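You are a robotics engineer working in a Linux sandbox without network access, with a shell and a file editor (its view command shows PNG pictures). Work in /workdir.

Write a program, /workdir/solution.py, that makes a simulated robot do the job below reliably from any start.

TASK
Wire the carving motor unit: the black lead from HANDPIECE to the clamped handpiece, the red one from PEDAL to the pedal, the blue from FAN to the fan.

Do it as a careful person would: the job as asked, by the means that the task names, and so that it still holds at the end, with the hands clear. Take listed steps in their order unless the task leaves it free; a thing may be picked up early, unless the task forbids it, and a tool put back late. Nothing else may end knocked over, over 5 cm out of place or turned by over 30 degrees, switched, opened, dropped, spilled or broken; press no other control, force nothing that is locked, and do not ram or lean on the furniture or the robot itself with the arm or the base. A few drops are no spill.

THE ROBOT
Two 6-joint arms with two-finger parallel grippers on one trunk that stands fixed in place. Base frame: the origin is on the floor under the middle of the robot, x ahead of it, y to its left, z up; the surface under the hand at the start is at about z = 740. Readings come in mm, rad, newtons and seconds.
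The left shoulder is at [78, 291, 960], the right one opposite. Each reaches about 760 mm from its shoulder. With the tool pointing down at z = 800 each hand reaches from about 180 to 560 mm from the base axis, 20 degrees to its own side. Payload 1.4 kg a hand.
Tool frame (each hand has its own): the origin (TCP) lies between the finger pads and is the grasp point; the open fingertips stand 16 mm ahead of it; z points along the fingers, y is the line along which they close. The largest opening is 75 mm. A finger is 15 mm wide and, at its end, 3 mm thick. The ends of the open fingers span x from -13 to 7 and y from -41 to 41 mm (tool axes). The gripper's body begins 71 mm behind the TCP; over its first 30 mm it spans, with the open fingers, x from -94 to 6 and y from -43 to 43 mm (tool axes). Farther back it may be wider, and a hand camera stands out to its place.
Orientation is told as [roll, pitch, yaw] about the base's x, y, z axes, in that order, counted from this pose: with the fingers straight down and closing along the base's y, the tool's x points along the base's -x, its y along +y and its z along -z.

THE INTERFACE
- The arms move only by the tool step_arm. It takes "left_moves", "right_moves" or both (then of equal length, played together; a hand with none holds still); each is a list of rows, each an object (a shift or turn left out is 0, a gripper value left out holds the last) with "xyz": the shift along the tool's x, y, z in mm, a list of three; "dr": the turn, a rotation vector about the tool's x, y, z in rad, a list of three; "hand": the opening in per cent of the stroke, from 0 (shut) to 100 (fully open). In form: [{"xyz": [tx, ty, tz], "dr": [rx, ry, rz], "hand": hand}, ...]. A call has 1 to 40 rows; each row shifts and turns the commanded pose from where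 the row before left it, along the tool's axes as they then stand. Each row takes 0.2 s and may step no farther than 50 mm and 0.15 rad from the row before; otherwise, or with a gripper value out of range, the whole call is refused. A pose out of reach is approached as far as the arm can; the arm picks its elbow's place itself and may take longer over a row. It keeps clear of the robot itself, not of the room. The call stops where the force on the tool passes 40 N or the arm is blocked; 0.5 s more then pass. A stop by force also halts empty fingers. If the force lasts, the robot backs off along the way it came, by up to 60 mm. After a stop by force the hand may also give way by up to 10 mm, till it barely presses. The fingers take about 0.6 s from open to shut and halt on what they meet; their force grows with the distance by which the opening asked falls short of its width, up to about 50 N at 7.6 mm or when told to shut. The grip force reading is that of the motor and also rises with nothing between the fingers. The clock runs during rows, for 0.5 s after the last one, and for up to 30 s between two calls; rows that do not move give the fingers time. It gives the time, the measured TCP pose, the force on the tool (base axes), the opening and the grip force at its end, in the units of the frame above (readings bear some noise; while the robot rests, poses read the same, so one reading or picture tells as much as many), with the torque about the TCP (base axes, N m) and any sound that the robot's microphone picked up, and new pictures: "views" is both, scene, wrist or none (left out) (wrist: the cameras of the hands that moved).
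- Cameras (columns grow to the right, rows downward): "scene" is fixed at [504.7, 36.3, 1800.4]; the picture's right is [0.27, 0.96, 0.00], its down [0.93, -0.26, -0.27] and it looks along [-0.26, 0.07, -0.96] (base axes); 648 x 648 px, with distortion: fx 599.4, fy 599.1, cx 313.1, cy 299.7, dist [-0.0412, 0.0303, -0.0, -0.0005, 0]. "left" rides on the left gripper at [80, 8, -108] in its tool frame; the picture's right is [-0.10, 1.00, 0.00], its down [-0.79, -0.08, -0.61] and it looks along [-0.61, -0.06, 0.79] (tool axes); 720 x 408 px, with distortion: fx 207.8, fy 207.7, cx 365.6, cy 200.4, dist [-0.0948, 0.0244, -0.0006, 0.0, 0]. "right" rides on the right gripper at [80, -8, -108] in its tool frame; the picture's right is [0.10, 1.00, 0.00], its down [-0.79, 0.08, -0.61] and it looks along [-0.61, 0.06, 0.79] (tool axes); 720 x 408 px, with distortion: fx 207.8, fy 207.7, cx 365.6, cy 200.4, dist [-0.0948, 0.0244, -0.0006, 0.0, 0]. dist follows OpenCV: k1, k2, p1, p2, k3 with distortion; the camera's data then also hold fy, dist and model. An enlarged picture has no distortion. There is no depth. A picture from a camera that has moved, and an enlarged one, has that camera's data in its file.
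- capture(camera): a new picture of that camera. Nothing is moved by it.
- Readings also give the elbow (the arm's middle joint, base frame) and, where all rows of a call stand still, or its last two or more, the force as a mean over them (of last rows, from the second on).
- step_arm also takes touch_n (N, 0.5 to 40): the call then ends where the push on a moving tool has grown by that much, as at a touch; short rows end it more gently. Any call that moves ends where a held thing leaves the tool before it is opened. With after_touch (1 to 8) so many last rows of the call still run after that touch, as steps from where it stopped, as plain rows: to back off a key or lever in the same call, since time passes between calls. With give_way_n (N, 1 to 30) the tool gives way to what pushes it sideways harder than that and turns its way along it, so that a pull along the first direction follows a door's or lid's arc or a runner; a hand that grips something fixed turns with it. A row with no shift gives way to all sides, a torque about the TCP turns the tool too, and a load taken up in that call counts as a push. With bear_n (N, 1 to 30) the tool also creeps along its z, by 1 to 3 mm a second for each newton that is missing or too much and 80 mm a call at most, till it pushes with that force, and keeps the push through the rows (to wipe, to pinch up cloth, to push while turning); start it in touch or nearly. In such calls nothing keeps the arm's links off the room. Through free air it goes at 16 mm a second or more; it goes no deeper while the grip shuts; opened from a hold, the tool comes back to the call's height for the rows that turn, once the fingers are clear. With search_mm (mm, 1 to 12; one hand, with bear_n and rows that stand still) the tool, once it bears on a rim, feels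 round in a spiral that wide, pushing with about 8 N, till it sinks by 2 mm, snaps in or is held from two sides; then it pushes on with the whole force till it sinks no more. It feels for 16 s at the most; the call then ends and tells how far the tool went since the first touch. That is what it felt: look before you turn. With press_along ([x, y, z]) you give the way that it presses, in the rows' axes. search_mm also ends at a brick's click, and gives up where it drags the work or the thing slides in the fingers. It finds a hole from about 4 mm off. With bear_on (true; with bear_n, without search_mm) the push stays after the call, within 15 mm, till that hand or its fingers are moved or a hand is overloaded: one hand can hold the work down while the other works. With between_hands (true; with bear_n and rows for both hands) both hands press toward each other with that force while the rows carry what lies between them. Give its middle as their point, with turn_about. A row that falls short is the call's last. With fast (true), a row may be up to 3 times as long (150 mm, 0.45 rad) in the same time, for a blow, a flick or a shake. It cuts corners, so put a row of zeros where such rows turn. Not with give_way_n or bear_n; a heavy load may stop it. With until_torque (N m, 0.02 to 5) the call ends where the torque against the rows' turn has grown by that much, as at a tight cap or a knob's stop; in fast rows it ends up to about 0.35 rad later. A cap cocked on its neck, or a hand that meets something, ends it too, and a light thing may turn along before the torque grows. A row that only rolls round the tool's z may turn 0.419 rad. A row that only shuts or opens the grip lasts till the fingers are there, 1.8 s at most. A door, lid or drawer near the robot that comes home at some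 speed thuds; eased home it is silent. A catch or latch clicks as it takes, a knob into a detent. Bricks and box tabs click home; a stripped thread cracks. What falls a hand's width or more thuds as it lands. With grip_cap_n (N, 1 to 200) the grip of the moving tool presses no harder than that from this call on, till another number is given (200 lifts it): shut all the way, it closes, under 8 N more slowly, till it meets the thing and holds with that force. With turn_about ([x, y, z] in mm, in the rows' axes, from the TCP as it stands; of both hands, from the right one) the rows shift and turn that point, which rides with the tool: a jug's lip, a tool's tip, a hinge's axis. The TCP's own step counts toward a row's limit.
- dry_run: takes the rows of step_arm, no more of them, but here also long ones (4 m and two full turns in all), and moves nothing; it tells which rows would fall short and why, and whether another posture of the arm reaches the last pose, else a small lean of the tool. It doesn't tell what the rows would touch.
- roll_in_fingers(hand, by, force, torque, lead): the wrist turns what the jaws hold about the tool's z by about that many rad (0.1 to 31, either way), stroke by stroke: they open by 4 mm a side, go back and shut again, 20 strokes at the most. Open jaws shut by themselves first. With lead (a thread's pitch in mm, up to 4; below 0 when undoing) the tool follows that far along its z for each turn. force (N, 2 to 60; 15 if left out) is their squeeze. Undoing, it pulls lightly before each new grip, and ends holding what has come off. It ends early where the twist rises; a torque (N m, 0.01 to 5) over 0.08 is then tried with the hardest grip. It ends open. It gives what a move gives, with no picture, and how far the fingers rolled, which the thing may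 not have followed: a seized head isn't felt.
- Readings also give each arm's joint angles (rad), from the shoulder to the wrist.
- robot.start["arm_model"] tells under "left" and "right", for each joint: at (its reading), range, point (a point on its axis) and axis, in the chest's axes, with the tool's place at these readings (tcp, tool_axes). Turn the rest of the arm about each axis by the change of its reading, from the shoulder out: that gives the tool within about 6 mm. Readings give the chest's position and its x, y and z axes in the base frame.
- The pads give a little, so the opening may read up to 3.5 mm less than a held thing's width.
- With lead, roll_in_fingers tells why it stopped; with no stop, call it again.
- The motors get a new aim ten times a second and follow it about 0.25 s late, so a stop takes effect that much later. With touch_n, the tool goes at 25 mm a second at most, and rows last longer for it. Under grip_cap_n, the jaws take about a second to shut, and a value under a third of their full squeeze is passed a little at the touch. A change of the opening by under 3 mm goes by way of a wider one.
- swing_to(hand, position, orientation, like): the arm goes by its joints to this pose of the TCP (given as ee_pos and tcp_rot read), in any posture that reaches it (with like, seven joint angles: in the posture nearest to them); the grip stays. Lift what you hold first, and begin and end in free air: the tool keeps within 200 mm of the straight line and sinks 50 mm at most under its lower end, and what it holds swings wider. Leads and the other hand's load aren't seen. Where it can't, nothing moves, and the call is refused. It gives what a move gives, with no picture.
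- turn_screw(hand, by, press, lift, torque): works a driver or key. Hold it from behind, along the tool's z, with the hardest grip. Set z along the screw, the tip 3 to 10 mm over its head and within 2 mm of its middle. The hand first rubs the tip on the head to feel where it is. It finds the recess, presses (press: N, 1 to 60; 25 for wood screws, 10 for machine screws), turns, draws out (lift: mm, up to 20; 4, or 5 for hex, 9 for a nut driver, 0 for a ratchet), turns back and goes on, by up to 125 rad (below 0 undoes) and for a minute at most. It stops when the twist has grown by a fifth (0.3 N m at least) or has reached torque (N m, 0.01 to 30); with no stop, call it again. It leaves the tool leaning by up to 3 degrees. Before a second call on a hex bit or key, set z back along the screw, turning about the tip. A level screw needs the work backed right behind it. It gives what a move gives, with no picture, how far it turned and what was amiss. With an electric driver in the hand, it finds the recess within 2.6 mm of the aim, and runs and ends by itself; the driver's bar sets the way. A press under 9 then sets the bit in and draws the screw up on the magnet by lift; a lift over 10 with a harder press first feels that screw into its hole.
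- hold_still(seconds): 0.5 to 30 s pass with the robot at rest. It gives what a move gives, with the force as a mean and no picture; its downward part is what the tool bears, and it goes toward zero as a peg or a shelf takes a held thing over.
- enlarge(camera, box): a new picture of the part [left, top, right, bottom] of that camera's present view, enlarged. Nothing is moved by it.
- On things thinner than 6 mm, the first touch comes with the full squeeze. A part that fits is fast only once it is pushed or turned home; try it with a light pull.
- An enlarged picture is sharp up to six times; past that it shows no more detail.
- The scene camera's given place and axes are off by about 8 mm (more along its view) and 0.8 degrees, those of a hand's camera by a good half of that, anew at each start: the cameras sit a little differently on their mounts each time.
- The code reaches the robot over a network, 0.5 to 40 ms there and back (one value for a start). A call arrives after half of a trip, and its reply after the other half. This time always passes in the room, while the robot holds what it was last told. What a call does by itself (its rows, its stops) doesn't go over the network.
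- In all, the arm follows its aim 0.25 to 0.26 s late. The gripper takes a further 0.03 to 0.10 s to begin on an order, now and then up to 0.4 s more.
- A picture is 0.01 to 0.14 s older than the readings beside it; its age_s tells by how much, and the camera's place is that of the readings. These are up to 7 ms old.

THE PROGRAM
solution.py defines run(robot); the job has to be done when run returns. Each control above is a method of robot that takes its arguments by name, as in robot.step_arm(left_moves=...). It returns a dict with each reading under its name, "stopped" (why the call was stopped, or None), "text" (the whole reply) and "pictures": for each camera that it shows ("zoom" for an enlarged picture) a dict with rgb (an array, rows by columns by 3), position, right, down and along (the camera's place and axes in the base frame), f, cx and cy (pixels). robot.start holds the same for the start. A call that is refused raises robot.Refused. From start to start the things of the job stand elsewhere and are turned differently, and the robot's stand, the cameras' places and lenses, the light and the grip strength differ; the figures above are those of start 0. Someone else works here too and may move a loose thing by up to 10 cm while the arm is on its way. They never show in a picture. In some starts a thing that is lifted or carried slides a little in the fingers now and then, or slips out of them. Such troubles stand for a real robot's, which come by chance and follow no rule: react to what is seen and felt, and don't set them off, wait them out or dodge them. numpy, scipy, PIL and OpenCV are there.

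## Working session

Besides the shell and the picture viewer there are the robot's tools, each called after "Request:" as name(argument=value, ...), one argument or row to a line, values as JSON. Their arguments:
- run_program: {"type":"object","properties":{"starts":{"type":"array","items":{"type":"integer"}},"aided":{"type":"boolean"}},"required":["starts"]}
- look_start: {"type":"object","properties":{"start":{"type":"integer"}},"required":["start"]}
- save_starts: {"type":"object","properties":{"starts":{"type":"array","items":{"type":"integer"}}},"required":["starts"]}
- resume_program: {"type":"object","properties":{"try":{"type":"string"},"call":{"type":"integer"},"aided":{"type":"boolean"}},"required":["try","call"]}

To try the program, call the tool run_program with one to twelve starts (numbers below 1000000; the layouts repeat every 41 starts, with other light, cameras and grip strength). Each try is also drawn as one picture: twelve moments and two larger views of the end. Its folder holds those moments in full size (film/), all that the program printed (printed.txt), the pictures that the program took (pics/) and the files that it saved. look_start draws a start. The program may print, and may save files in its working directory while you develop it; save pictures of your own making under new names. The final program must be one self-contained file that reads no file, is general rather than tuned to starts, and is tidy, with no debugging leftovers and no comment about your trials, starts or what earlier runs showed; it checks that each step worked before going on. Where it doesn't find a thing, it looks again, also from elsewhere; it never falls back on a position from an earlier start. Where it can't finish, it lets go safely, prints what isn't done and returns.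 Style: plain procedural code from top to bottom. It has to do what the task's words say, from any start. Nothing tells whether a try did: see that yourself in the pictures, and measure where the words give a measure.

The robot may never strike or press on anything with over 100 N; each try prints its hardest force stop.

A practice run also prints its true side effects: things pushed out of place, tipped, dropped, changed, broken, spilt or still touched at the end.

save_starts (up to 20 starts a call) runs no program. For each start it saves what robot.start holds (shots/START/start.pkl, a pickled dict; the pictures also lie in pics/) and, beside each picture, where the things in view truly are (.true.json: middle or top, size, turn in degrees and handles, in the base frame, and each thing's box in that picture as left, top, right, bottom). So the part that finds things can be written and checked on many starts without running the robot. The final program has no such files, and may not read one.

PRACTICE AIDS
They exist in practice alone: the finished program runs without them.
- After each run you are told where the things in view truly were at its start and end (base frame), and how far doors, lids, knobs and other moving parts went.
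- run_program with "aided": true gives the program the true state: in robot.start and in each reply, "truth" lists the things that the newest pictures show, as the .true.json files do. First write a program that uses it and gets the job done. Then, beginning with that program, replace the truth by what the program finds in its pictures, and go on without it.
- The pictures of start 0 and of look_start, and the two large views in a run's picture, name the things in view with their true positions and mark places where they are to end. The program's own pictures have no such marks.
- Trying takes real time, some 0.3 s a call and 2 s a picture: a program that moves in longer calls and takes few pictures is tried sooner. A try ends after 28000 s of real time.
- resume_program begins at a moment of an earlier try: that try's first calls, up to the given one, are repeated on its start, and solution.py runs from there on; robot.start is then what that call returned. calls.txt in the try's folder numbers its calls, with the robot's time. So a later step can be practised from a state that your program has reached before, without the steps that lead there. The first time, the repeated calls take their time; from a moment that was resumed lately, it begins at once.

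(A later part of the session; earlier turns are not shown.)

View /workdir/tmp/m.png

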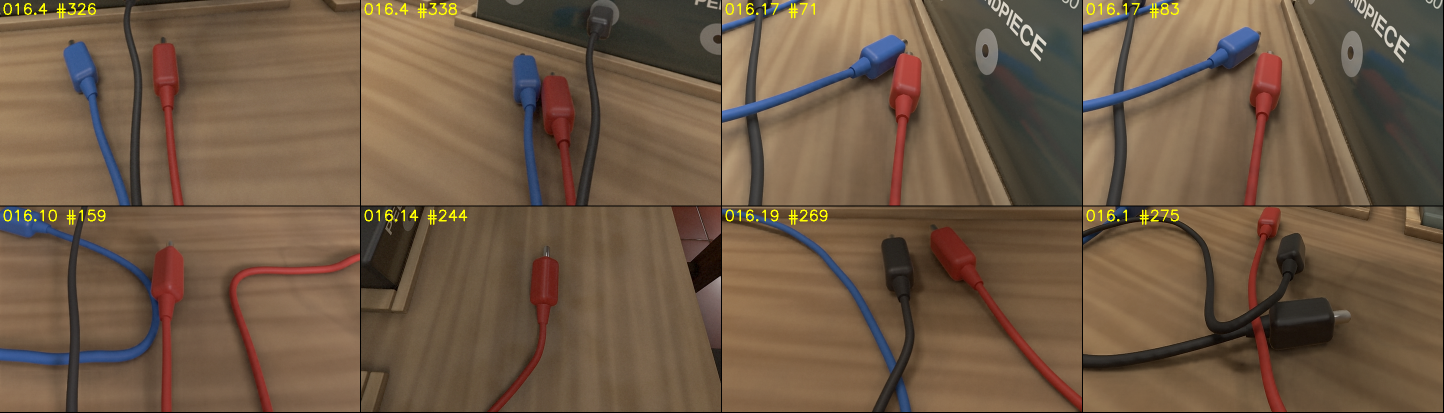

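```bash
cd /workdir && cat build.sh && cat ed.py && wc -l src/*.py && cat src/a_base.py
```

```text
cd /workdir; cat src/[a-w]_*.py src/y_setup.py src/z_main.py > solution.py
if [ "$1" != final ]; then cat src/dev.py >> solution.py; else python - <<'P'
s=open('/workdir/solution.py').read().rstrip()+'\n'; open('/workdir/solution.py','w').write(s)
P
fi
def sub(f,a,b,n=1):
    s=open(f).read(); assert a in s,(f,a); open(f,'w').write(s.replace(a,b) if n==0 else s.replace(a,b,n))
def between(f,a,b,new):
    s=open(f).read(); i=s.index(a); j=s.index(b,i) if b else len(s); open(f,'w').write(s[:i]+new+s[j:])
A,B,C,D,E,F,S,M=['/workdir/src/%s.py'%n for n in 'a_base b_calib c_sockets d_plugs e_plan f_handle y_setup z_main'.split()]
  389 src/a_base.py
  120 src/b_calib.py
  117 src/c_sockets.py
  172 src/d_plugs.py
   52 src/dev.py
   31 src/devtrace.py
  170 src/e_plan.py
  180 src/f_handle.py
   20 src/x_collect.py
   19 src/x_exp.py
   20 src/x_resume.py
   21 src/y_setup.py
   46 src/z_main.py
 1357 total
"""Wire the carving motor unit: black to the handpiece, red to the pedal, blue to the fan.

The arms first calibrate themselves on the room's straight edges, their own fingertips and the
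sockets.  Then, plug by plug: map the bench, grip a plug with the hand leaning back (after laying
it elsewhere if need be), aim it by the hand camera and press it in until it snaps.
Lengths are in mm.  The bench frame has x toward the devices and z up.
"""
import itertools

import cv2
import numpy as np
from scipy import ndimage
from scipy.optimize import least_squares
from scipy.sparse.csgraph import connected_components, dijkstra
from scipy.spatial import cKDTree, distance_matrix
from scipy.spatial.transform import Rotation

SIDE = {"left": 1, "right": -1}
OTHER = {"left": "right", "right": "left"}
X, Y, Z = np.eye(3)
BENCH = 740.0

# The job, and the measures of its things.
LEADS = {"black": ("HANDPIECE", "handpiece"), "red": ("PEDAL", "pedal"), "blue": ("FAN", "fan")}
ORDER = [name for pair in LEADS.values() for name in pair]
SOCKET_HEIGHT = {"HANDPIECE": 41.0, "PEDAL": 41.0, "FAN": 41.0, "handpiece": 46.0, "pedal": 25.0, "fan": 32.5}
PLUG_HALF = np.array([15.0, 7.5, 7.5])
PIN = 10.0
LEAD_REACH = 370.0

# The robot.
JOINTS = [0, 1, 3, 4, 5, 6]
FINGERS_DOWN = np.diag([-1.0, 1.0, -1.0])
STROKE = 75.0
OPEN = 28.0
TIP_X, TIP_Z = 7.0, 16.0
GRIP_HEIGHT = 5.5
SHOULDER_SLAB = ([-200, -420, 600], [163, 420, 850])
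FRICTION_LAG = np.array([0.008, 0.015, 0.014, 0.013, 0.011, 0.011])
STIFFNESS = 1000 * np.array([80, 80, 80, 13, 10, 10])
# Expected size of an arm's errors: joint zeros, camera place, camera turn, base turn, base place.
ERROR_SPREAD = np.r_[np.radians([1.5, 1.5, 1.5, 4, 4, 4]), [3] * 3, np.radians([0.4] * 3 + [1] * 3), [5] * 3]

# The way of working.
NOSE_UP = 1.0
CARRY = BENCH + 140
VIEW_SHIFTS = [(0, 0, 0), (-20, 60, 0), (15, -60, 15)]
SIGHTING_PLACES = [(-20, 27, 32), (-20, -27, 32), (-35, 40, 55), (-35, -40, 55)]
AIMS = [(0, 1), (-3, 1), (3, 1), (0, 4.5), (0, -2.5), (-4, 4.5), (4, 4.5), (-6, 0), (6, 0)]
ROUNDS = 16

state = {}


# ---------------------------------------------------------------- kinematics

def turn(vector):
    return Rotation.from_rotvec(vector).as_matrix()


def turn_vector(matrix):
    return Rotation.from_matrix(matrix).as_rotvec()


def unit(vector):
    return vector / np.linalg.norm(vector, axis=-1, keepdims=True)


def heading(yaw):
    return np.array([np.cos(np.radians(yaw)), np.sin(np.radians(yaw)), 0.0])


def bearing(vector):
    return np.degrees(np.arctan2(vector[..., 1], vector[..., 0]))


def attitude(lean, yaw=0.0, roll=0.0):
    """Tool axes with the fingers raised by lean toward the heading yaw, rolled about it (degrees)."""
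    angles = np.stack(np.broadcast_arrays(-lean, roll, yaw), -1)
    return Rotation.from_euler("yxz", angles, degrees=True).as_matrix() @ FINGERS_DOWN


def chain(hand, angles, errors=None):
    """TCP, tool axes, joint points and joint axes for rows of joint readings."""
    model = state["model"][hand]
    errors = state["errors"][hand] if errors is None else errors
    angles = np.atleast_2d(angles) + errors[:6] - model["at"]
    base = turn(errors[12:15])
    axes = np.tile(base, (len(angles), 1, 1))
    shift = np.tile(model["point"][0] - base @ model["point"][0] + errors[15:18], (len(angles), 1))
    points, directions = [], []
    for point, direction, angle in zip(model["point"], model["axis"], angles.T[:, :, None, None]):
        points.append(axes @ point + shift)
        directions.append(axes @ direction)
        cross = np.cross(np.eye(3), direction)
        axes = axes @ (np.eye(3) + np.sin(angle) * cross + (1 - np.cos(angle)) * (cross @ cross))
        shift = points[-1] - axes @ point
    return axes @ model["tcp"] + shift, axes @ model["tool"], np.stack(points, 1), np.stack(directions, 1)


def jacobian(tcp, points, directions):
    return np.concatenate([np.cross(directions, tcp[:, None] - points), directions], 2).transpose(0, 2, 1)


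def postures(hand, places, attitudes):
    """Joint readings nearest to the given tool poses, and whether each pose is reached."""
    model = state["model"][hand]
    places, attitudes = np.reshape(places, (-1, 3)), np.reshape(attitudes, (-1, 3, 3))
    low, high = (model["range"] + [0.06, -0.06]).T
    away = places - model["point"][0]
    angles = np.tile([0.0, 0.4, 2.0, 0.5, 1.57, 0.0], (len(places), 1))
    angles[:, 0] = np.arctan2(away[:, 1], away[:, 0]) * model["axis"][0][2]
    weight = np.r_[[0.01] * 3, [1.0] * 3]
    free = np.ones_like(angles)
    for _ in range(30):
        tcp, axes, points, directions = chain(hand, angles)
        miss = np.c_[places - tcp, turn_vector(attitudes @ axes.transpose(0, 2, 1))] * weight
        if np.abs(miss).max() < 1e-4:
            break
        slope = jacobian(tcp, points, directions) * weight[:, None]
        pull = np.einsum("nij,ni->nj", slope, miss)
        free = ~((angles <= low) & (pull < 0) | (angles >= high) & (pull > 0))
        slope = slope * free[:, None]
        step = np.linalg.solve(slope.transpose(0, 2, 1) @ slope + 0.003 * np.eye(6), (pull * free)[..., None])[..., 0]
        angles = np.clip(angles + step / np.maximum(1, np.abs(step).max(1, keepdims=True) / 0.4), low, high)
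    return angles, np.abs(miss).max(1) < 0.005


def tool_pose(hand):
    tcp, axes, _, _ = chain(hand, state["angles"][hand])
    return tcp[0], axes[0]


def read_pose(hand):
    reply = state["reply"]
    return np.array(reply[hand + "_ee_pos"]), Rotation.from_euler("xyz", reply[hand + "_tcp_rot"]).as_matrix() @ FINGERS_DOWN


def mount(hand, errors=None):
    """Place and axes of the hand's camera in the tool frame."""
    errors = state["errors"][hand] if errors is None else errors
    place, axes = state["mount"][hand]
    return place + errors[6:9], turn(errors[9:12]) @ axes


def camera_poses(hand, angles, errors=None):
    tcp, axes, _, _ = chain(hand, angles, errors)
    place, camera = mount(hand, errors)
    return tcp + axes @ place, axes @ camera


def tip_depth(axes, gap):
    """How far the lowest corner of the fingertips lies under the TCP."""
    return np.abs(axes[..., 2, :]) @ [TIP_X, gap / 2 + 2, TIP_Z]


# ---------------------------------------------------------------- clearance

def hand_spheres(gap):
    """Spheres (x, y, z, radius in the tool frame) that outline the fingers, gripper and camera."""
    spheres = []
    for side in (1, -1):
        rear = [(7, 3, 16), (7, 9, -8), (7, 22, -45), (7, 23, -62)]
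        front = [(-7, 3, 16), (-27, 6, -8), (-45, 10, -29), (-66, 12, -45), (-92, 12, -55)]
        for edge in (rear, front, [(-7, 3, 16), (-15, 9, -8), (-45, 22, -60)]):
            for a, b in zip(edge, edge[1:]):
                spheres += [(x, side * (gap / 2 + y), z, 0) for x, y, z in np.linspace(a, b, 4)]
        spheres += [(x, side * 37, -77, 7) for x in np.linspace(2, -84, 6)]
    spheres += [(-42, 0, z, 33) for z in (-110, -135, -165)] + [(-74, 0, -100, 20), (-74, 0, -125, 20)]
    spheres += [(x, 0, -118, 12) for x in (10, 35, 60)] + [(93, y, -118, 16) for y in (-8, 8)]
    return np.array(spheres, float)


def clearance(hand, angles, gap, boxes):
    """For each posture, the least distance from the hand and wrist to the boxes (low, high)."""
    tcp, axes, points, directions = chain(hand, angles)
    spheres = hand_spheres(gap)
    wrist = tcp + axes @ [-43.0, 0.0, -166.0]
    outward = directions[:, 4] * SIDE[hand]
    arm = [wrist + outward * 45, wrist + outward * 62, points[:, 3], points[:, 3] * 0.75 + points[:, 2] * 0.25]
    centres = np.concatenate([tcp[:, None] + spheres[:, :3] @ axes.transpose(0, 2, 1), np.stack(arm, 1)], 1)
    radii = np.r_[spheres[:, 3], 36, 34, 48, 42]
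    least = np.full(len(tcp), 1000.0)
    for low, high in boxes:
        beyond = np.maximum(low - centres, centres - high)
        distance = np.linalg.norm(np.maximum(beyond, 0), axis=2) + np.minimum(beyond.max(2), 0)
        least = np.minimum(least, (distance - radii).min(1))
    return least


def device_boxes():
    """The devices with their trays, placed by their sockets."""
    sockets = state["sockets"]
    if len(sockets) < 6:
        return []
    middle = np.mean([sockets[pair[0]] for pair in LEADS.values()], axis=0)
    shapes = [(middle, 0, 125, -115, 115, 120), (middle, 35, 90, -80, -20, 136), (middle, -11, 125, -127, 127, 3),
              (sockets["fan"], -2, 110, -40, 110, 194), (sockets["fan"], -11, 110, -52, 122, 3),
              (sockets["pedal"], 0, 135, -45, 45, 50), (sockets["pedal"], -11, 135, -57, 57, 3),
              (sockets["handpiece"], 45, 160, -20, 20, 66), (sockets["handpiece"], 22, 160, -40, 40, 12),
              (sockets["handpiece"], 13, 160, -50, 50, 3)]
    boxes = [([at[0] + near, at[1] + right, BENCH - 20], [at[0] + far, at[1] + left, BENCH + top])
             for at, near, far, right, left, top in shapes]
    return boxes + [(sockets["handpiece"] - [0, 14, 14], sockets["handpiece"] + [150, 14, 14])]


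def obstacles():
    plugs = [(state["sockets"][name] - [42, 9, 9], state["sockets"][name] + [0, 9, 9]) for name in state["plugged"]]
    return [SHOULDER_SLAB] + device_boxes() + plugs


# ---------------------------------------------------------------- motion

def note(reply):
    state["reply"] = reply
    state["sounds"] += str(reply.get("heard", ""))
    for hand in SIDE:
        state["angles"][hand] = np.array(reply[hand + "_joint angles"])[JOINTS]
    return reply


def finger_gap(hand):
    return state["reply"][hand + "_finger_gap"]


def step(hand, rows, **options):
    """One call of step_arm.  False if it ended early or fell short."""
    reply = note(state["robot"].step_arm(**{hand + "_moves": rows}, **options))
    if reply["stopped"] or "out of reach" in reply["text"]:
        state["aim"][hand] = read_pose(hand)
        state["command"][hand] = state["angles"][hand]
        state["aim_known"][hand] = "now the measured one" in reply["text"]
        return False
    return True


def command(hand, path, gap=None, rest=2, **options):
    """Command the joint postures of the path, one row each, then let the arm settle."""
    rows = []
    place, axes = state["aim"][hand]
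    for goal, goal_axes in zip(*chain(hand, path, np.zeros(18))[:2]):
        spin = turn_vector(axes.T @ goal_axes)
        parts = int(max(np.linalg.norm(goal - place) / 49, np.linalg.norm(spin) / 0.148)) + 1
        for _ in range(parts):
            rows.append({"xyz": (axes.T @ (goal - place) / parts).tolist(), "dr": (spin / parts).tolist()})
            axes = axes @ turn(spin / parts)
        place = goal
    if gap is not None:
        rows[0]["hand"] = 100 * gap / STROKE
    rows += [{}] * rest
    state["aim"][hand] = place, axes
    state["command"][hand] = path[-1]
    return all(step(hand, rows[first:first + 40], **options) for first in range(0, len(rows), 40))


def follow(hand, path, **options):
    """Go through the postures, commanding each joint ahead by the lag that its friction causes."""
    lag = state["lag"][hand]
    drift, led = np.zeros(6), []
    for before, angles in zip(np.vstack([state["angles"][hand], path]), path):
        drift = np.clip(drift + (angles - before) / 0.005, -1, 1)
        led.append(angles + drift * np.where(drift > 0, lag[0], lag[1]))
    travelled = np.abs(path[-1] - state["angles"][hand])
    arrived = command(hand, np.array(led), **options)
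    if arrived and tool_pose(hand)[0][2] > BENCH + 25:
        seen = np.clip((led[-1] - state["angles"][hand]) * drift, 0, 0.05)
        for way, moved in enumerate((drift == 1, drift == -1)):
            lag[way] += 0.25 * (seen - lag[way]) * (moved & (travelled > 0.03))
    return arrived


def line_path(hand, poses, pace):
    """Postures along straight lines through the poses, about pace apart and easing at the end."""
    places = np.array([tool_pose(hand)[0]] + [place for place, _ in poses])
    attitudes = np.array([tool_pose(hand)[1]] + [axes for _, axes in poses])
    spins = turn_vector(attitudes[1:] @ attitudes[:-1].transpose(0, 2, 1))
    lengths = np.maximum(np.linalg.norm(np.diff(places, axis=0), axis=1) / pace, np.linalg.norm(spins, axis=1) / 0.125)
    marks = np.r_[0, np.cumsum(lengths + 1e-6)]
    left = np.r_[np.arange(0.75, marks[-1], 1.0)[::-1], min(0.2, marks[-1] / 2), 0]
    along = np.interp(marks[-1] - left, marks, np.arange(len(marks)))
    leg = np.minimum(along.astype(int), len(spins) - 1)
    share = (along - leg)[:, None]
    return postures(hand, places[leg] * (1 - share) + places[leg + 1] * share, turn(spins[leg] * share) @ attitudes[leg])[0]


def move(hand, place, axes, pace=20, **options):
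    return follow(hand, line_path(hand, [(place, axes)], pace), **options)


def travel(hand, place, axes, floor=BENCH + 90, pace=40, gap=None):
    """Go to a pose by the lowest clear way that crosses the bench no lower than floor."""
    start, start_axes = tool_pose(hand)
    if np.linalg.norm(place - start) < 8 and np.linalg.norm(turn_vector(axes @ start_axes.T)) < 0.05 and gap is None:
        return True
    width = max(finger_gap(hand), gap or 0)
    best = None
    for rise, back in itertools.product((0, 30, 70, 120), (0, 40, -40, 90)):
        over = [np.r_[end[:2], max(end[2], floor + rise)] for end in (start, place)]
        poses = [(over[0], start_axes), (over[0] - back * X, start_axes), (over[1] - back * X, axes), (over[1], axes)]
        path = line_path(hand, poses + [(place, axes)], pace)
        room = clearance(hand, np.vstack([state["angles"][hand], (path[1:] + path[:-1]) / 2, path]), width, obstacles())
        spare = room.min() - min(15, room[0] - 1, room[-1] - 1)
        if best is None or spare > best[0]:
            best = spare, path
        if spare >= 0:
            break
    arrived = follow(hand, best[1], gap=gap)
    if not state["aim_known"][hand] and clearance(hand, state["angles"][hand], width, obstacles())[0] > 25:
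        renew_aim(hand)
    return arrived


def renew_aim(hand):
    """Make the commanded pose known again by swinging to where the hand is."""
    reply, pose = state["reply"], read_pose(hand)
    try:
        note(state["robot"].swing_to(hand=hand, position=reply[hand + "_ee_pos"], orientation=reply[hand + "_tcp_rot"]))
    except state["robot"].Refused:
        return
    state["aim"][hand], state["aim_known"][hand] = pose, True


def set_gap(hand, gap):
    step(hand, [{"hand": 100 * gap / STROKE}, {}, {}])
    return finger_gap(hand)


def park(hand):
    travel(hand, np.array([265.0, SIDE[hand] * 420, BENCH + 235]), attitude(5))


# ---------------------------------------------------------------- pictures

def to_pixels(picture, points):
    """Pixels of points given in the camera's axes."""
    depth = np.maximum(points[..., 2], 1e-3)
    x, y = points[..., 0] / depth, points[..., 1] / depth
    k1, k2, p1, p2, k3 = picture.get("dist", np.zeros(5))
    r2 = x * x + y * y
    gain = 1 + r2 * (k1 + r2 * (k2 + r2 * k3))
    x, y = x * gain + 2 * p1 * x * y + p2 * (r2 + 2 * x * x), y * gain + p1 * (r2 + 2 * y * y) + 2 * p2 * x * y
    return np.stack([x * picture["f"] + picture["cx"], y * picture.get("fy", picture["f"]) + picture["cy"]], -1)


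def to_rays(picture, pixels):
    matrix = np.array([[picture["f"], 0, picture["cx"]], [0, picture.get("fy", picture["f"]), picture["cy"]], [0, 0, 1]])
    flat = cv2.undistortPointsIter(np.array(pixels, float).reshape(-1, 1, 2), matrix, picture.get("dist"), None, None,
                                   (cv2.TERM_CRITERIA_COUNT, 40, 0))[:, 0]
    return unit(np.c_[flat, np.ones(len(flat))])


def shoot(hand, points=None):
    """A picture from the hand's camera: the whole view, or enlarged on the given points."""
    if points is None:
        picture = state["robot"].capture(camera=hand)["pictures"][hand]
    else:
        lens = state["lens"][hand]
        size = np.array(lens["rgb"].shape[1::-1])
        place, axes = camera_poses(hand, state["angles"][hand])
        pixels = np.clip(to_pixels(lens, (np.asarray(points) - place[0]) @ axes[0]), 0, size)
        half = size * np.clip((np.ptp(pixels, axis=0) / size).max(), 1 / 6, 0.7) / 2
        middle = np.clip((pixels.min(0) + pixels.max(0)) / 2, half, size - half)
        box = [int(edge) for edge in np.r_[middle - half, middle + half]]
        picture = state["robot"].enlarge(camera=hand, box=box)["pictures"]["zoom"]
    return dict(picture, hand=hand, angles=state["angles"][hand])


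def corners(middle, half):
    return middle + np.array(list(itertools.product((-1, 1), repeat=3))) * half


def viewpoint(picture):
    place, axes = camera_poses(picture["hand"], picture["angles"])
    return place[0], axes[0]


def grid(origin, down, rows, across, columns):
    return origin + np.asarray(rows)[:, None, None] * down + np.asarray(columns)[None, :, None] * across


def sample(picture, points, camera=None):
    """The picture's colours at a grid of points, and which of the points it shows."""
    place, axes = camera or viewpoint(picture)
    pixels = np.clip(to_pixels(picture, (points - place) @ axes), -9, 9999).astype(np.float32)
    shown = ((pixels > 0) & (pixels < np.array(picture["rgb"].shape[1::-1]) - 1)).all(-1)
    colours = cv2.remap(picture["rgb"], pixels, None, cv2.INTER_LINEAR, borderMode=cv2.BORDER_REPLICATE)
    return colours.astype(np.float32), shown
```

```bash
cd /workdir && cat src/e_plan.py src/f_handle.py
```

```text
# ---------------------------------------------------------------- planning

def room_from_leads(points, skip=None):
    """Distance on the bench from each point to the nearest lead, but for the one skipped."""
    mapped = np.vstack([[[9999, 9999]]] + [state["map"][colour] for colour in LEADS if colour != skip])
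    return cKDTree(mapped).query(points[..., :2])[0]


def usable(hand, places, attitudes, margin, boxes=None):
    """Which of the tool poses the arm reaches with that much room round it."""
    angles, reached = postures(hand, places, attitudes)
    reached[reached] = clearance(hand, angles[reached], OPEN, boxes or obstacles()) > margin
    return reached


def grasp_poses(grasp, middles, yaws):
    """For plugs lying so: where the TCP grips each, where it first looks from, and the tool's axes."""
    frames = attitude(0, np.asarray(yaws) + grasp["flip"], grasp["roll"]) @ FINGERS_DOWN
    axes = frames @ attitude(grasp["lean"])
    forward, up = frames[..., 0], frames[..., 2]
    height = grasp["lift"] + tip_depth(axes, 2 * PLUG_HALF[1]) - PLUG_HALF[2]
    places = middles - grasp["ahead"] * forward + up * (height / up[..., 2])[..., None]
    return places, places + 75 * up + max(0, 25 - 0.7 * grasp["lean"]) * forward, axes


def graspable(grasp, middles, yaws, margin=5):
    """Which of the plugs lying so can be gripped with that grasp."""
    places, overs, axes = grasp_poses(grasp, np.reshape(middles, (-1, 3)), np.atleast_1d(yaws))
    good = np.ones(len(places), bool)
    for share in (0, 1, 0.3, 0.6):
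        if good.any():
            good[good] = usable(grasp["hand"], (places + share * (overs - places))[good], axes[good], margin)
    return good


def surely_graspable(grasp, plug):
    return graspable(grasp, [plug["middle"]] * 2, [plug["yaw"] - 3, plug["yaw"] + 3]).all()


def plugging_grasps(name):
    """The grasps with which a hand can press a plug home into the socket, best first."""
    socket, grasps = state["sockets"][name], []
    for hand in sorted(SIDE, key=lambda hand: -SIDE[hand] * socket[1]):
        for lean in (36, 44, 27, 48, 18):
            for ahead in (11, 14, 17):
                grasp = {"hand": hand, "lean": lean, "ahead": ahead, "roll": 0, "flip": 0, "lift": 0}
                place, _, axes = grasp_poses(dict(grasp, lean=lean + NOSE_UP), socket - PLUG_HALF[0] * X, 0)
                if usable(hand, place + [[0, 0, 0], [-30, 0, 0], [-30, 27, 32], [-30, -27, 32]], [axes] * 4, 7).all():
                    grasps.append(grasp)
                    break
    return sorted(grasps, key=lambda grasp: grasp["ahead"])


def room_for_fingers(colour, middles, yaws):
    """Distance from the axis of each plug lying so to the other leads."""
    along = attitude(0, np.atleast_1d(yaws))[:, None, :, 0] * np.linspace(-16, 20, 7)[:, None]
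    return room_from_leads(np.reshape(middles, (-1, 1, 3)) + along, colour).min(1)


def plan_plugging(plug, name):
    """A grasp that takes the plug from where it lies straight into the socket, or None."""
    if room_for_fingers(plug["colour"], plug["middle"], plug["yaw"])[0] < OPEN / 2 + 3:
        return None
    return next((grasp for grasp in plugging_grasps(name) if surely_graspable(grasp, plug)), None)


def shifting_grasps(plug):
    """The grasps that can lift the plug where it lies, with the fingertips above other leads: (cost, grasp)."""
    crowding = {}
    for offset in (0, -5, 5, -9, 9):
        pads = grid(plug["middle"], heading(plug["yaw"]), np.array([-6, 0, 6]) + offset, heading(plug["yaw"] + 90), [-8, 0, 8])
        crowding[offset] = abs(offset) + 6 * max(0, 5 - room_from_leads(pads, plug["colour"]).min())
    offset = min(crowding, key=crowding.get)
    grasps = []
    for hand, lean, roll, flip, lift in itertools.product(SIDE, (0, 15, 30, 45), (0, 12, -12, 24, -24), (0, 180), (4, 8.5)):
        grasp = {"hand": hand, "lean": lean, "ahead": 2 + lean / 10 + (offset if flip else -offset),
                 "roll": roll, "flip": flip, "lift": lift - abs(roll) / 8}
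        grasps.append((1.5 * abs(roll) + flip / 4 + abs(lean - 20) / 3 + 20 * (lift - 4), grasp))
    return sorted(grasps, key=lambda pair: pair[0])


def resting_spots(plug, name, anchor):
    """Where the plug might be laid down before its socket: middles, headings and costs."""
    socket, (low, _) = state["sockets"][name], state["bench"]
    side = np.sign(socket[1] - state["sockets"][partner(name)][1])
    spots = np.array(list(itertools.product(np.arange(socket[0] - 55, low[0] + 40, -15), socket[1] + np.arange(-100, 101, 20),
                                            [BENCH + PLUG_HALF[2]], side * np.arange(-20, 81, 20))))
    spots = spots[on_bench(spots, 40)]
    middles, yaws = spots[:, :3], spots[:, 3]
    fits = np.zeros((3, len(spots)), bool)
    for grasp in plugging_grasps(name):
        for fit, spring in zip(fits, (0, -15, 15)):
            if not fit.all():
                fit[~fit] = graspable(grasp, middles[~fit], yaws[~fit] + spring, 10)
    # A lead that bows toward the robot lies at rest with its plug turned the more, the nearer its ends are.
    span = np.linalg.norm(middles - anchor, axis=1)
    at_rest = bearing(middles - anchor) - side * np.minimum(90, (490 - span) / 2.8)
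    costs = (40 * (~fits).sum(0) + 3 * np.maximum(0, 26 - room_for_fingers(plug["colour"], middles, yaws))
             + np.linalg.norm(middles - socket + 75 * X, axis=1) / 3 + ((yaws - at_rest) / 7) ** 2
             + np.abs(middles[:, 1] - plug["middle"][1]) / 4 + 5 * np.maximum(0, span - LEAD_REACH)
             + 150 * np.array([bool(sockets_between(y, name, 45)) for y in middles[:, 1]]))
    return middles, yaws, costs


def plan_shift(plug, name, anchor):
    """How to lay the plug where it can be gripped for its socket: the grasp and the plug as laid, or None."""
    middles, yaws, costs = resting_spots(plug, name, anchor)
    best, least = None, np.inf
    for cost, grasp in shifting_grasps(plug):
        hopeful = np.flatnonzero(costs + cost < least)
        if len(hopeful) and surely_graspable(grasp, plug):
            hopeful = hopeful[graspable(dict(grasp, roll=0), middles[hopeful], yaws[hopeful], 8)]
            if len(hopeful):
                spot = hopeful[costs[hopeful].argmin()]
                best, least = (grasp, dict(plug, middle=middles[spot], yaw=yaws[spot])), cost + costs[spot]
    return best


def plan_haul(colour, plug, name, anchor):
    """How to draw a hidden or badly placed plug out by its cable: (stretch, grasp, stretch as laid), or None."""
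    points = np.unique(np.round(state["map"][colour] / 4) * 4, axis=0)
    points = points[~at_devices(points, 0)]
    if len(points) < 10:
        return None
    _, pieces = connected_components(distance_matrix(points, points) < 22)
    sizes = np.bincount(pieces)
    points = points[sizes[pieces] >= min(40, sizes.max())]
    gaps = distance_matrix(points, points)

    def along_from(point):
        return dijkstra(gaps * np.maximum(1, gaps / 12), indices=np.linalg.norm(points - point[:2], axis=1).argmin())

    end = np.r_[plug["middle"][:2] if plug else points[along_from(anchor).argmax()], BENCH]
    way = (state["sockets"][name] - 100 * X - end) * [2, 1, 0]
    pulls = np.array([length * heading(bearing(way) + swerve) for length in (110, 80, 50) for swerve in (0, 25, -25)])
    along = along_from(end)
    for index in np.argsort(np.abs(along - 35) + 8 * np.maximum(0, 18 - room_from_leads(points, colour)))[::5]:
        stretch = stretch_near(colour, points[index], bearing(end[:2] - points[index]))
        for lean, flip, hand in itertools.product((15, 35, 0) if stretch else (), (0, 180), SIDE):
            grasp = {"hand": hand, "lean": lean, "ahead": 0, "roll": 0, "flip": flip, "lift": 0}
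            if on_bench(stretch["middle"], 12) and surely_graspable(grasp, stretch):
                spots = stretch["middle"] + pulls
                good = graspable(grasp, spots, [stretch["yaw"]] * len(spots), 10) & on_bench(spots, 30)
                if good.any():
                    return stretch, grasp, dict(stretch, middle=spots[good.argmax()])
    return None


def partner(name):
    return next(pair[1 - pair.index(name)] for pair in LEADS.values() if name in pair)


def sockets_between(y, name, margin):
    """The sockets under whose leads a plug at y would be trapped, away from both sockets of its own lead."""
    own = [state["sockets"][end][1] for end in (name, partner(name))]
    return [other for other, place in state["sockets"].items()
            if y - margin < place[1] < min(own) or max(own) < place[1] < y + margin]


def assign_plugs(loose):
    """Which loose plug is to go into which free socket: the shortest ways in all."""
    assigned = {}
    for colour, pair in LEADS.items():
        free = [name for name in pair if name not in state["plugged"]]
        choices = [dict(zip(names, loose[colour])) for names in itertools.permutations(free, len(loose[colour]))]
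        assigned.update(min(choices, key=lambda choice: sum(np.sum((plug["middle"] - state["sockets"][name]) ** 2)
                                                            for name, plug in choice.items())))
    return assigned


# ---------------------------------------------------------------- handling

def holds_plug(hand):
    return abs(finger_gap(hand) - 2 * PLUG_HALF[1] + 0.5) < 2.5


def holds(hand, thing):
    return 2 < finger_gap(hand) < 18 if "cable" in thing else holds_plug(hand)


def let_go(hand, rise):
    """Open the fingers and draw the hand away by rise."""
    set_gap(hand, OPEN)
    place, axes = tool_pose(hand)
    move(hand, place + rise, axes, pace=15)


def approach(plug, grasp):
    """Bring the hand over the plug, following it if it lies elsewhere; how to grip it then, or None."""
    hand = grasp["hand"]
    park(OTHER[hand])
    for _ in range(3):
        _, over, axes = grasp_poses(grasp, plug["middle"], plug["yaw"])
        travel(hand, over, axes, gap=OPEN)
        expected, plug = plug, look_near(hand, plug)
        if plug is None:
            break
        yaws = plug["yaw"] + np.array([0, 5, -5, 10, -10])
        good = graspable(grasp, [plug["middle"]] * len(yaws), yaws, 1)
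        if not good.any():
            break
        plug["yaw"] = yaws[good.argmax()]
        if np.linalg.norm(plug["middle"] - expected["middle"]) < 15 and heading(plug["yaw"]) @ heading(expected["yaw"]) > 0.96:
            return plug
    return None


def pick(plug, grasp):
    """Grip the plug and lift it.  Gives its middle and direction in the tool frame, or None with the hand empty."""
    hand, plug = grasp["hand"], approach(plug, grasp)
    if plug is None:
        return None
    place, over, axes = grasp_poses(grasp, plug["middle"], plug["yaw"])
    move(hand, place + 0.3 * (over - place), axes, pace=15)
    move(hand, place - (1 if grasp["lift"] else 6) * Z, axes, pace=6, rest=3)
    set_gap(hand, 0)
    if not holds(hand, plug):
        let_go(hand, over - place)
        return None
    tcp, axes = tool_pose(hand)
    middle = np.r_[plug["middle"][:2], tcp[2] - tip_depth(axes, finger_gap(hand)) + GRIP_HEIGHT]
    move(hand, over, axes, pace=15)
    if not holds(hand, plug):
        move(hand, place + 20 * Z, axes, pace=15)
        let_go(hand, over - place)
        return None
    return (middle - tcp) @ axes * [1, 0, 1], unit(heading(plug["yaw"]) @ axes * [1, 0, 1])


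def lay_down(grasp, plug, floor=CARRY):
    """Lay what is held as plug tells, coming in from behind so that the cable trails; how it then lies, or None."""
    hand = grasp["hand"]
    place, over, axes = grasp_poses(dict(grasp, roll=0), plug["middle"], plug["yaw"])
    behind = over - np.array([60, 40, 20, 0])[:, None] * heading(plug["yaw"])
    good = usable(hand, behind, [axes] * len(behind), 10) | [False, False, False, True]
    travel(hand, behind[-1 if "cable" in plug else good.argmax()], axes, floor=floor, pace=25)
    if holds(hand, plug):
        follow(hand, line_path(hand, [(place + 12 * Z, axes), (place, axes)], 12))
        let_go(hand, over - place)
    else:
        set_gap(hand, OPEN)
    return look_near(hand, plug)


def pin_place(hand, tip):
    tcp, axes = tool_pose(hand)
    return tcp + axes @ tip


def line_up(hand, tip, target, axes):
    """Glide the pin's tip along the socket's axis to the target; gives how far beside it the tip ends."""
    offset = np.zeros(3)
    for _ in range(4):
        place = target + offset - axes @ tip
        follow(hand, line_path(hand, [(place - 16 * X, axes), (place, axes)], 6), rest=4)
        miss = (pin_place(hand, tip) - target) * [0, 1, 1]
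        if np.linalg.norm(miss) < 1.2:
            break
        offset = np.clip(offset - 0.7 * miss, -6, 6)
    return np.linalg.norm(miss)


def press_home(hand, tip, hole, axes):
    """Feel for the socket with the lined-up plug, press till it snaps and try it with a light pull; True if it holds."""
    ahead = state["command"][hand] - state["angles"][hand]
    heard = len(state["sounds"])

    def push(depths, forces):
        """Aim the tip at these depths, with the soft joints commanded ahead by what these forces bend them."""
        angles, _ = postures(hand, hole + np.outer(depths, X) - axes @ tip, [axes] * len(depths))
        tcp, now, points, directions = chain(hand, angles)
        bend = jacobian(tcp + now @ tip, points, directions)[:, 0] * np.array(forces)[:, None] / STIFFNESS
        command(hand, angles + ahead + bend)
        return pin_place(hand, tip) - hole

    def snapped():
        return "snap" in state["sounds"][heard:].split("pop")[-1]

    for depth in np.arange(-2, 19, 2.5):
        at = push([depth], [0.3])
        if depth - at[0] > 2:
            break
    else:
        return False
    for force in (4, 8, 12, 15, 18, 22):
        at = push(at[0] + np.array([1, 2]), [force - 2, force])
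        if snapped() or np.linalg.norm(at[1:]) > 6:
            break
    seated = push(at[0] - np.array([0.1, 0.25]) * force, [force / 2, 0])[0]
    if not snapped():
        return False
    pulled = push([seated - 1], [-3])[0]
    push([seated], [0])
    return snapped() and pulled > seated - 4


def plug_in(hand, name, grip):
    """Carry the held plug to the socket and press it in; True once it has snapped in and is let go."""
    middle, direction = grip
    tip = middle + (PLUG_HALF[0] + PIN) * direction
    axes = attitude(np.degrees(np.arctan2(direction[2], -direction[0])) + NOSE_UP)
    socket = sight_socket(hand, name, tip, axes)
    for aim in AIMS:
        if socket is None or not holds_plug(hand):
            break
        hole = socket + [0, *aim]
        if line_up(hand, tip, hole - 5 * X, axes) < 4 and holds_plug(hand) and press_home(hand, tip, hole, axes):
            state["plugged"].add(name)
            let_go(hand, np.array([-15, 0, 60]))
            return True
        place, now = tool_pose(hand)
        move(hand, place + (hole - pin_place(hand, tip) - 16) * X, now, pace=8, rest=0)
    return False


def anchor_of(name, assigned):
    """Where the other end of the socket's lead is, or else is to go."""
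    other = partner(name)
    return assigned[other]["middle"] if other in assigned else state["sockets"][other] - 40 * X


def shift(plug, name, anchor):
    """Lay the plug before its socket; gives it as it then lies, or None."""
    plan = plan_shift(plug, name, anchor)
    if plan is None:
        return haul(plug, name, anchor)
    return pick(plug, plan[0]) and lay_down(*plan)


def haul(plug, name, anchor):
    """Draw the plug for this socket, seen or not, toward the open bench by its cable."""
    colour = next(colour for colour, pair in LEADS.items() if name in pair)
    plan = plan_haul(colour, plug, name, anchor)
    if plan and pick(*plan[:2]):
        lay_down(*plan[1:], floor=BENCH)


def connect(plug, name, anchor, lay_first):
    """Take the plug into the socket, laying it elsewhere first if it can't be gripped for that as it lies."""
    grasp = None if lay_first else plan_plugging(plug, name)
    if grasp is None:
        plug = shift(plug, name, anchor)
        grasp = plug and plan_plugging(plug, name)
    grip = grasp and pick(plug, grasp)
    if grip and not plug_in(grasp["hand"], name, grip):
        middles, yaws, costs = resting_spots(plug, name, anchor)
        spot = np.argmin(costs + 1000 * ~graspable(grasp, middles, yaws, 8))
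        lay_down(grasp, dict(plug, middle=middles[spot], yaw=yaws[spot]), floor=BENCH + 70)
```

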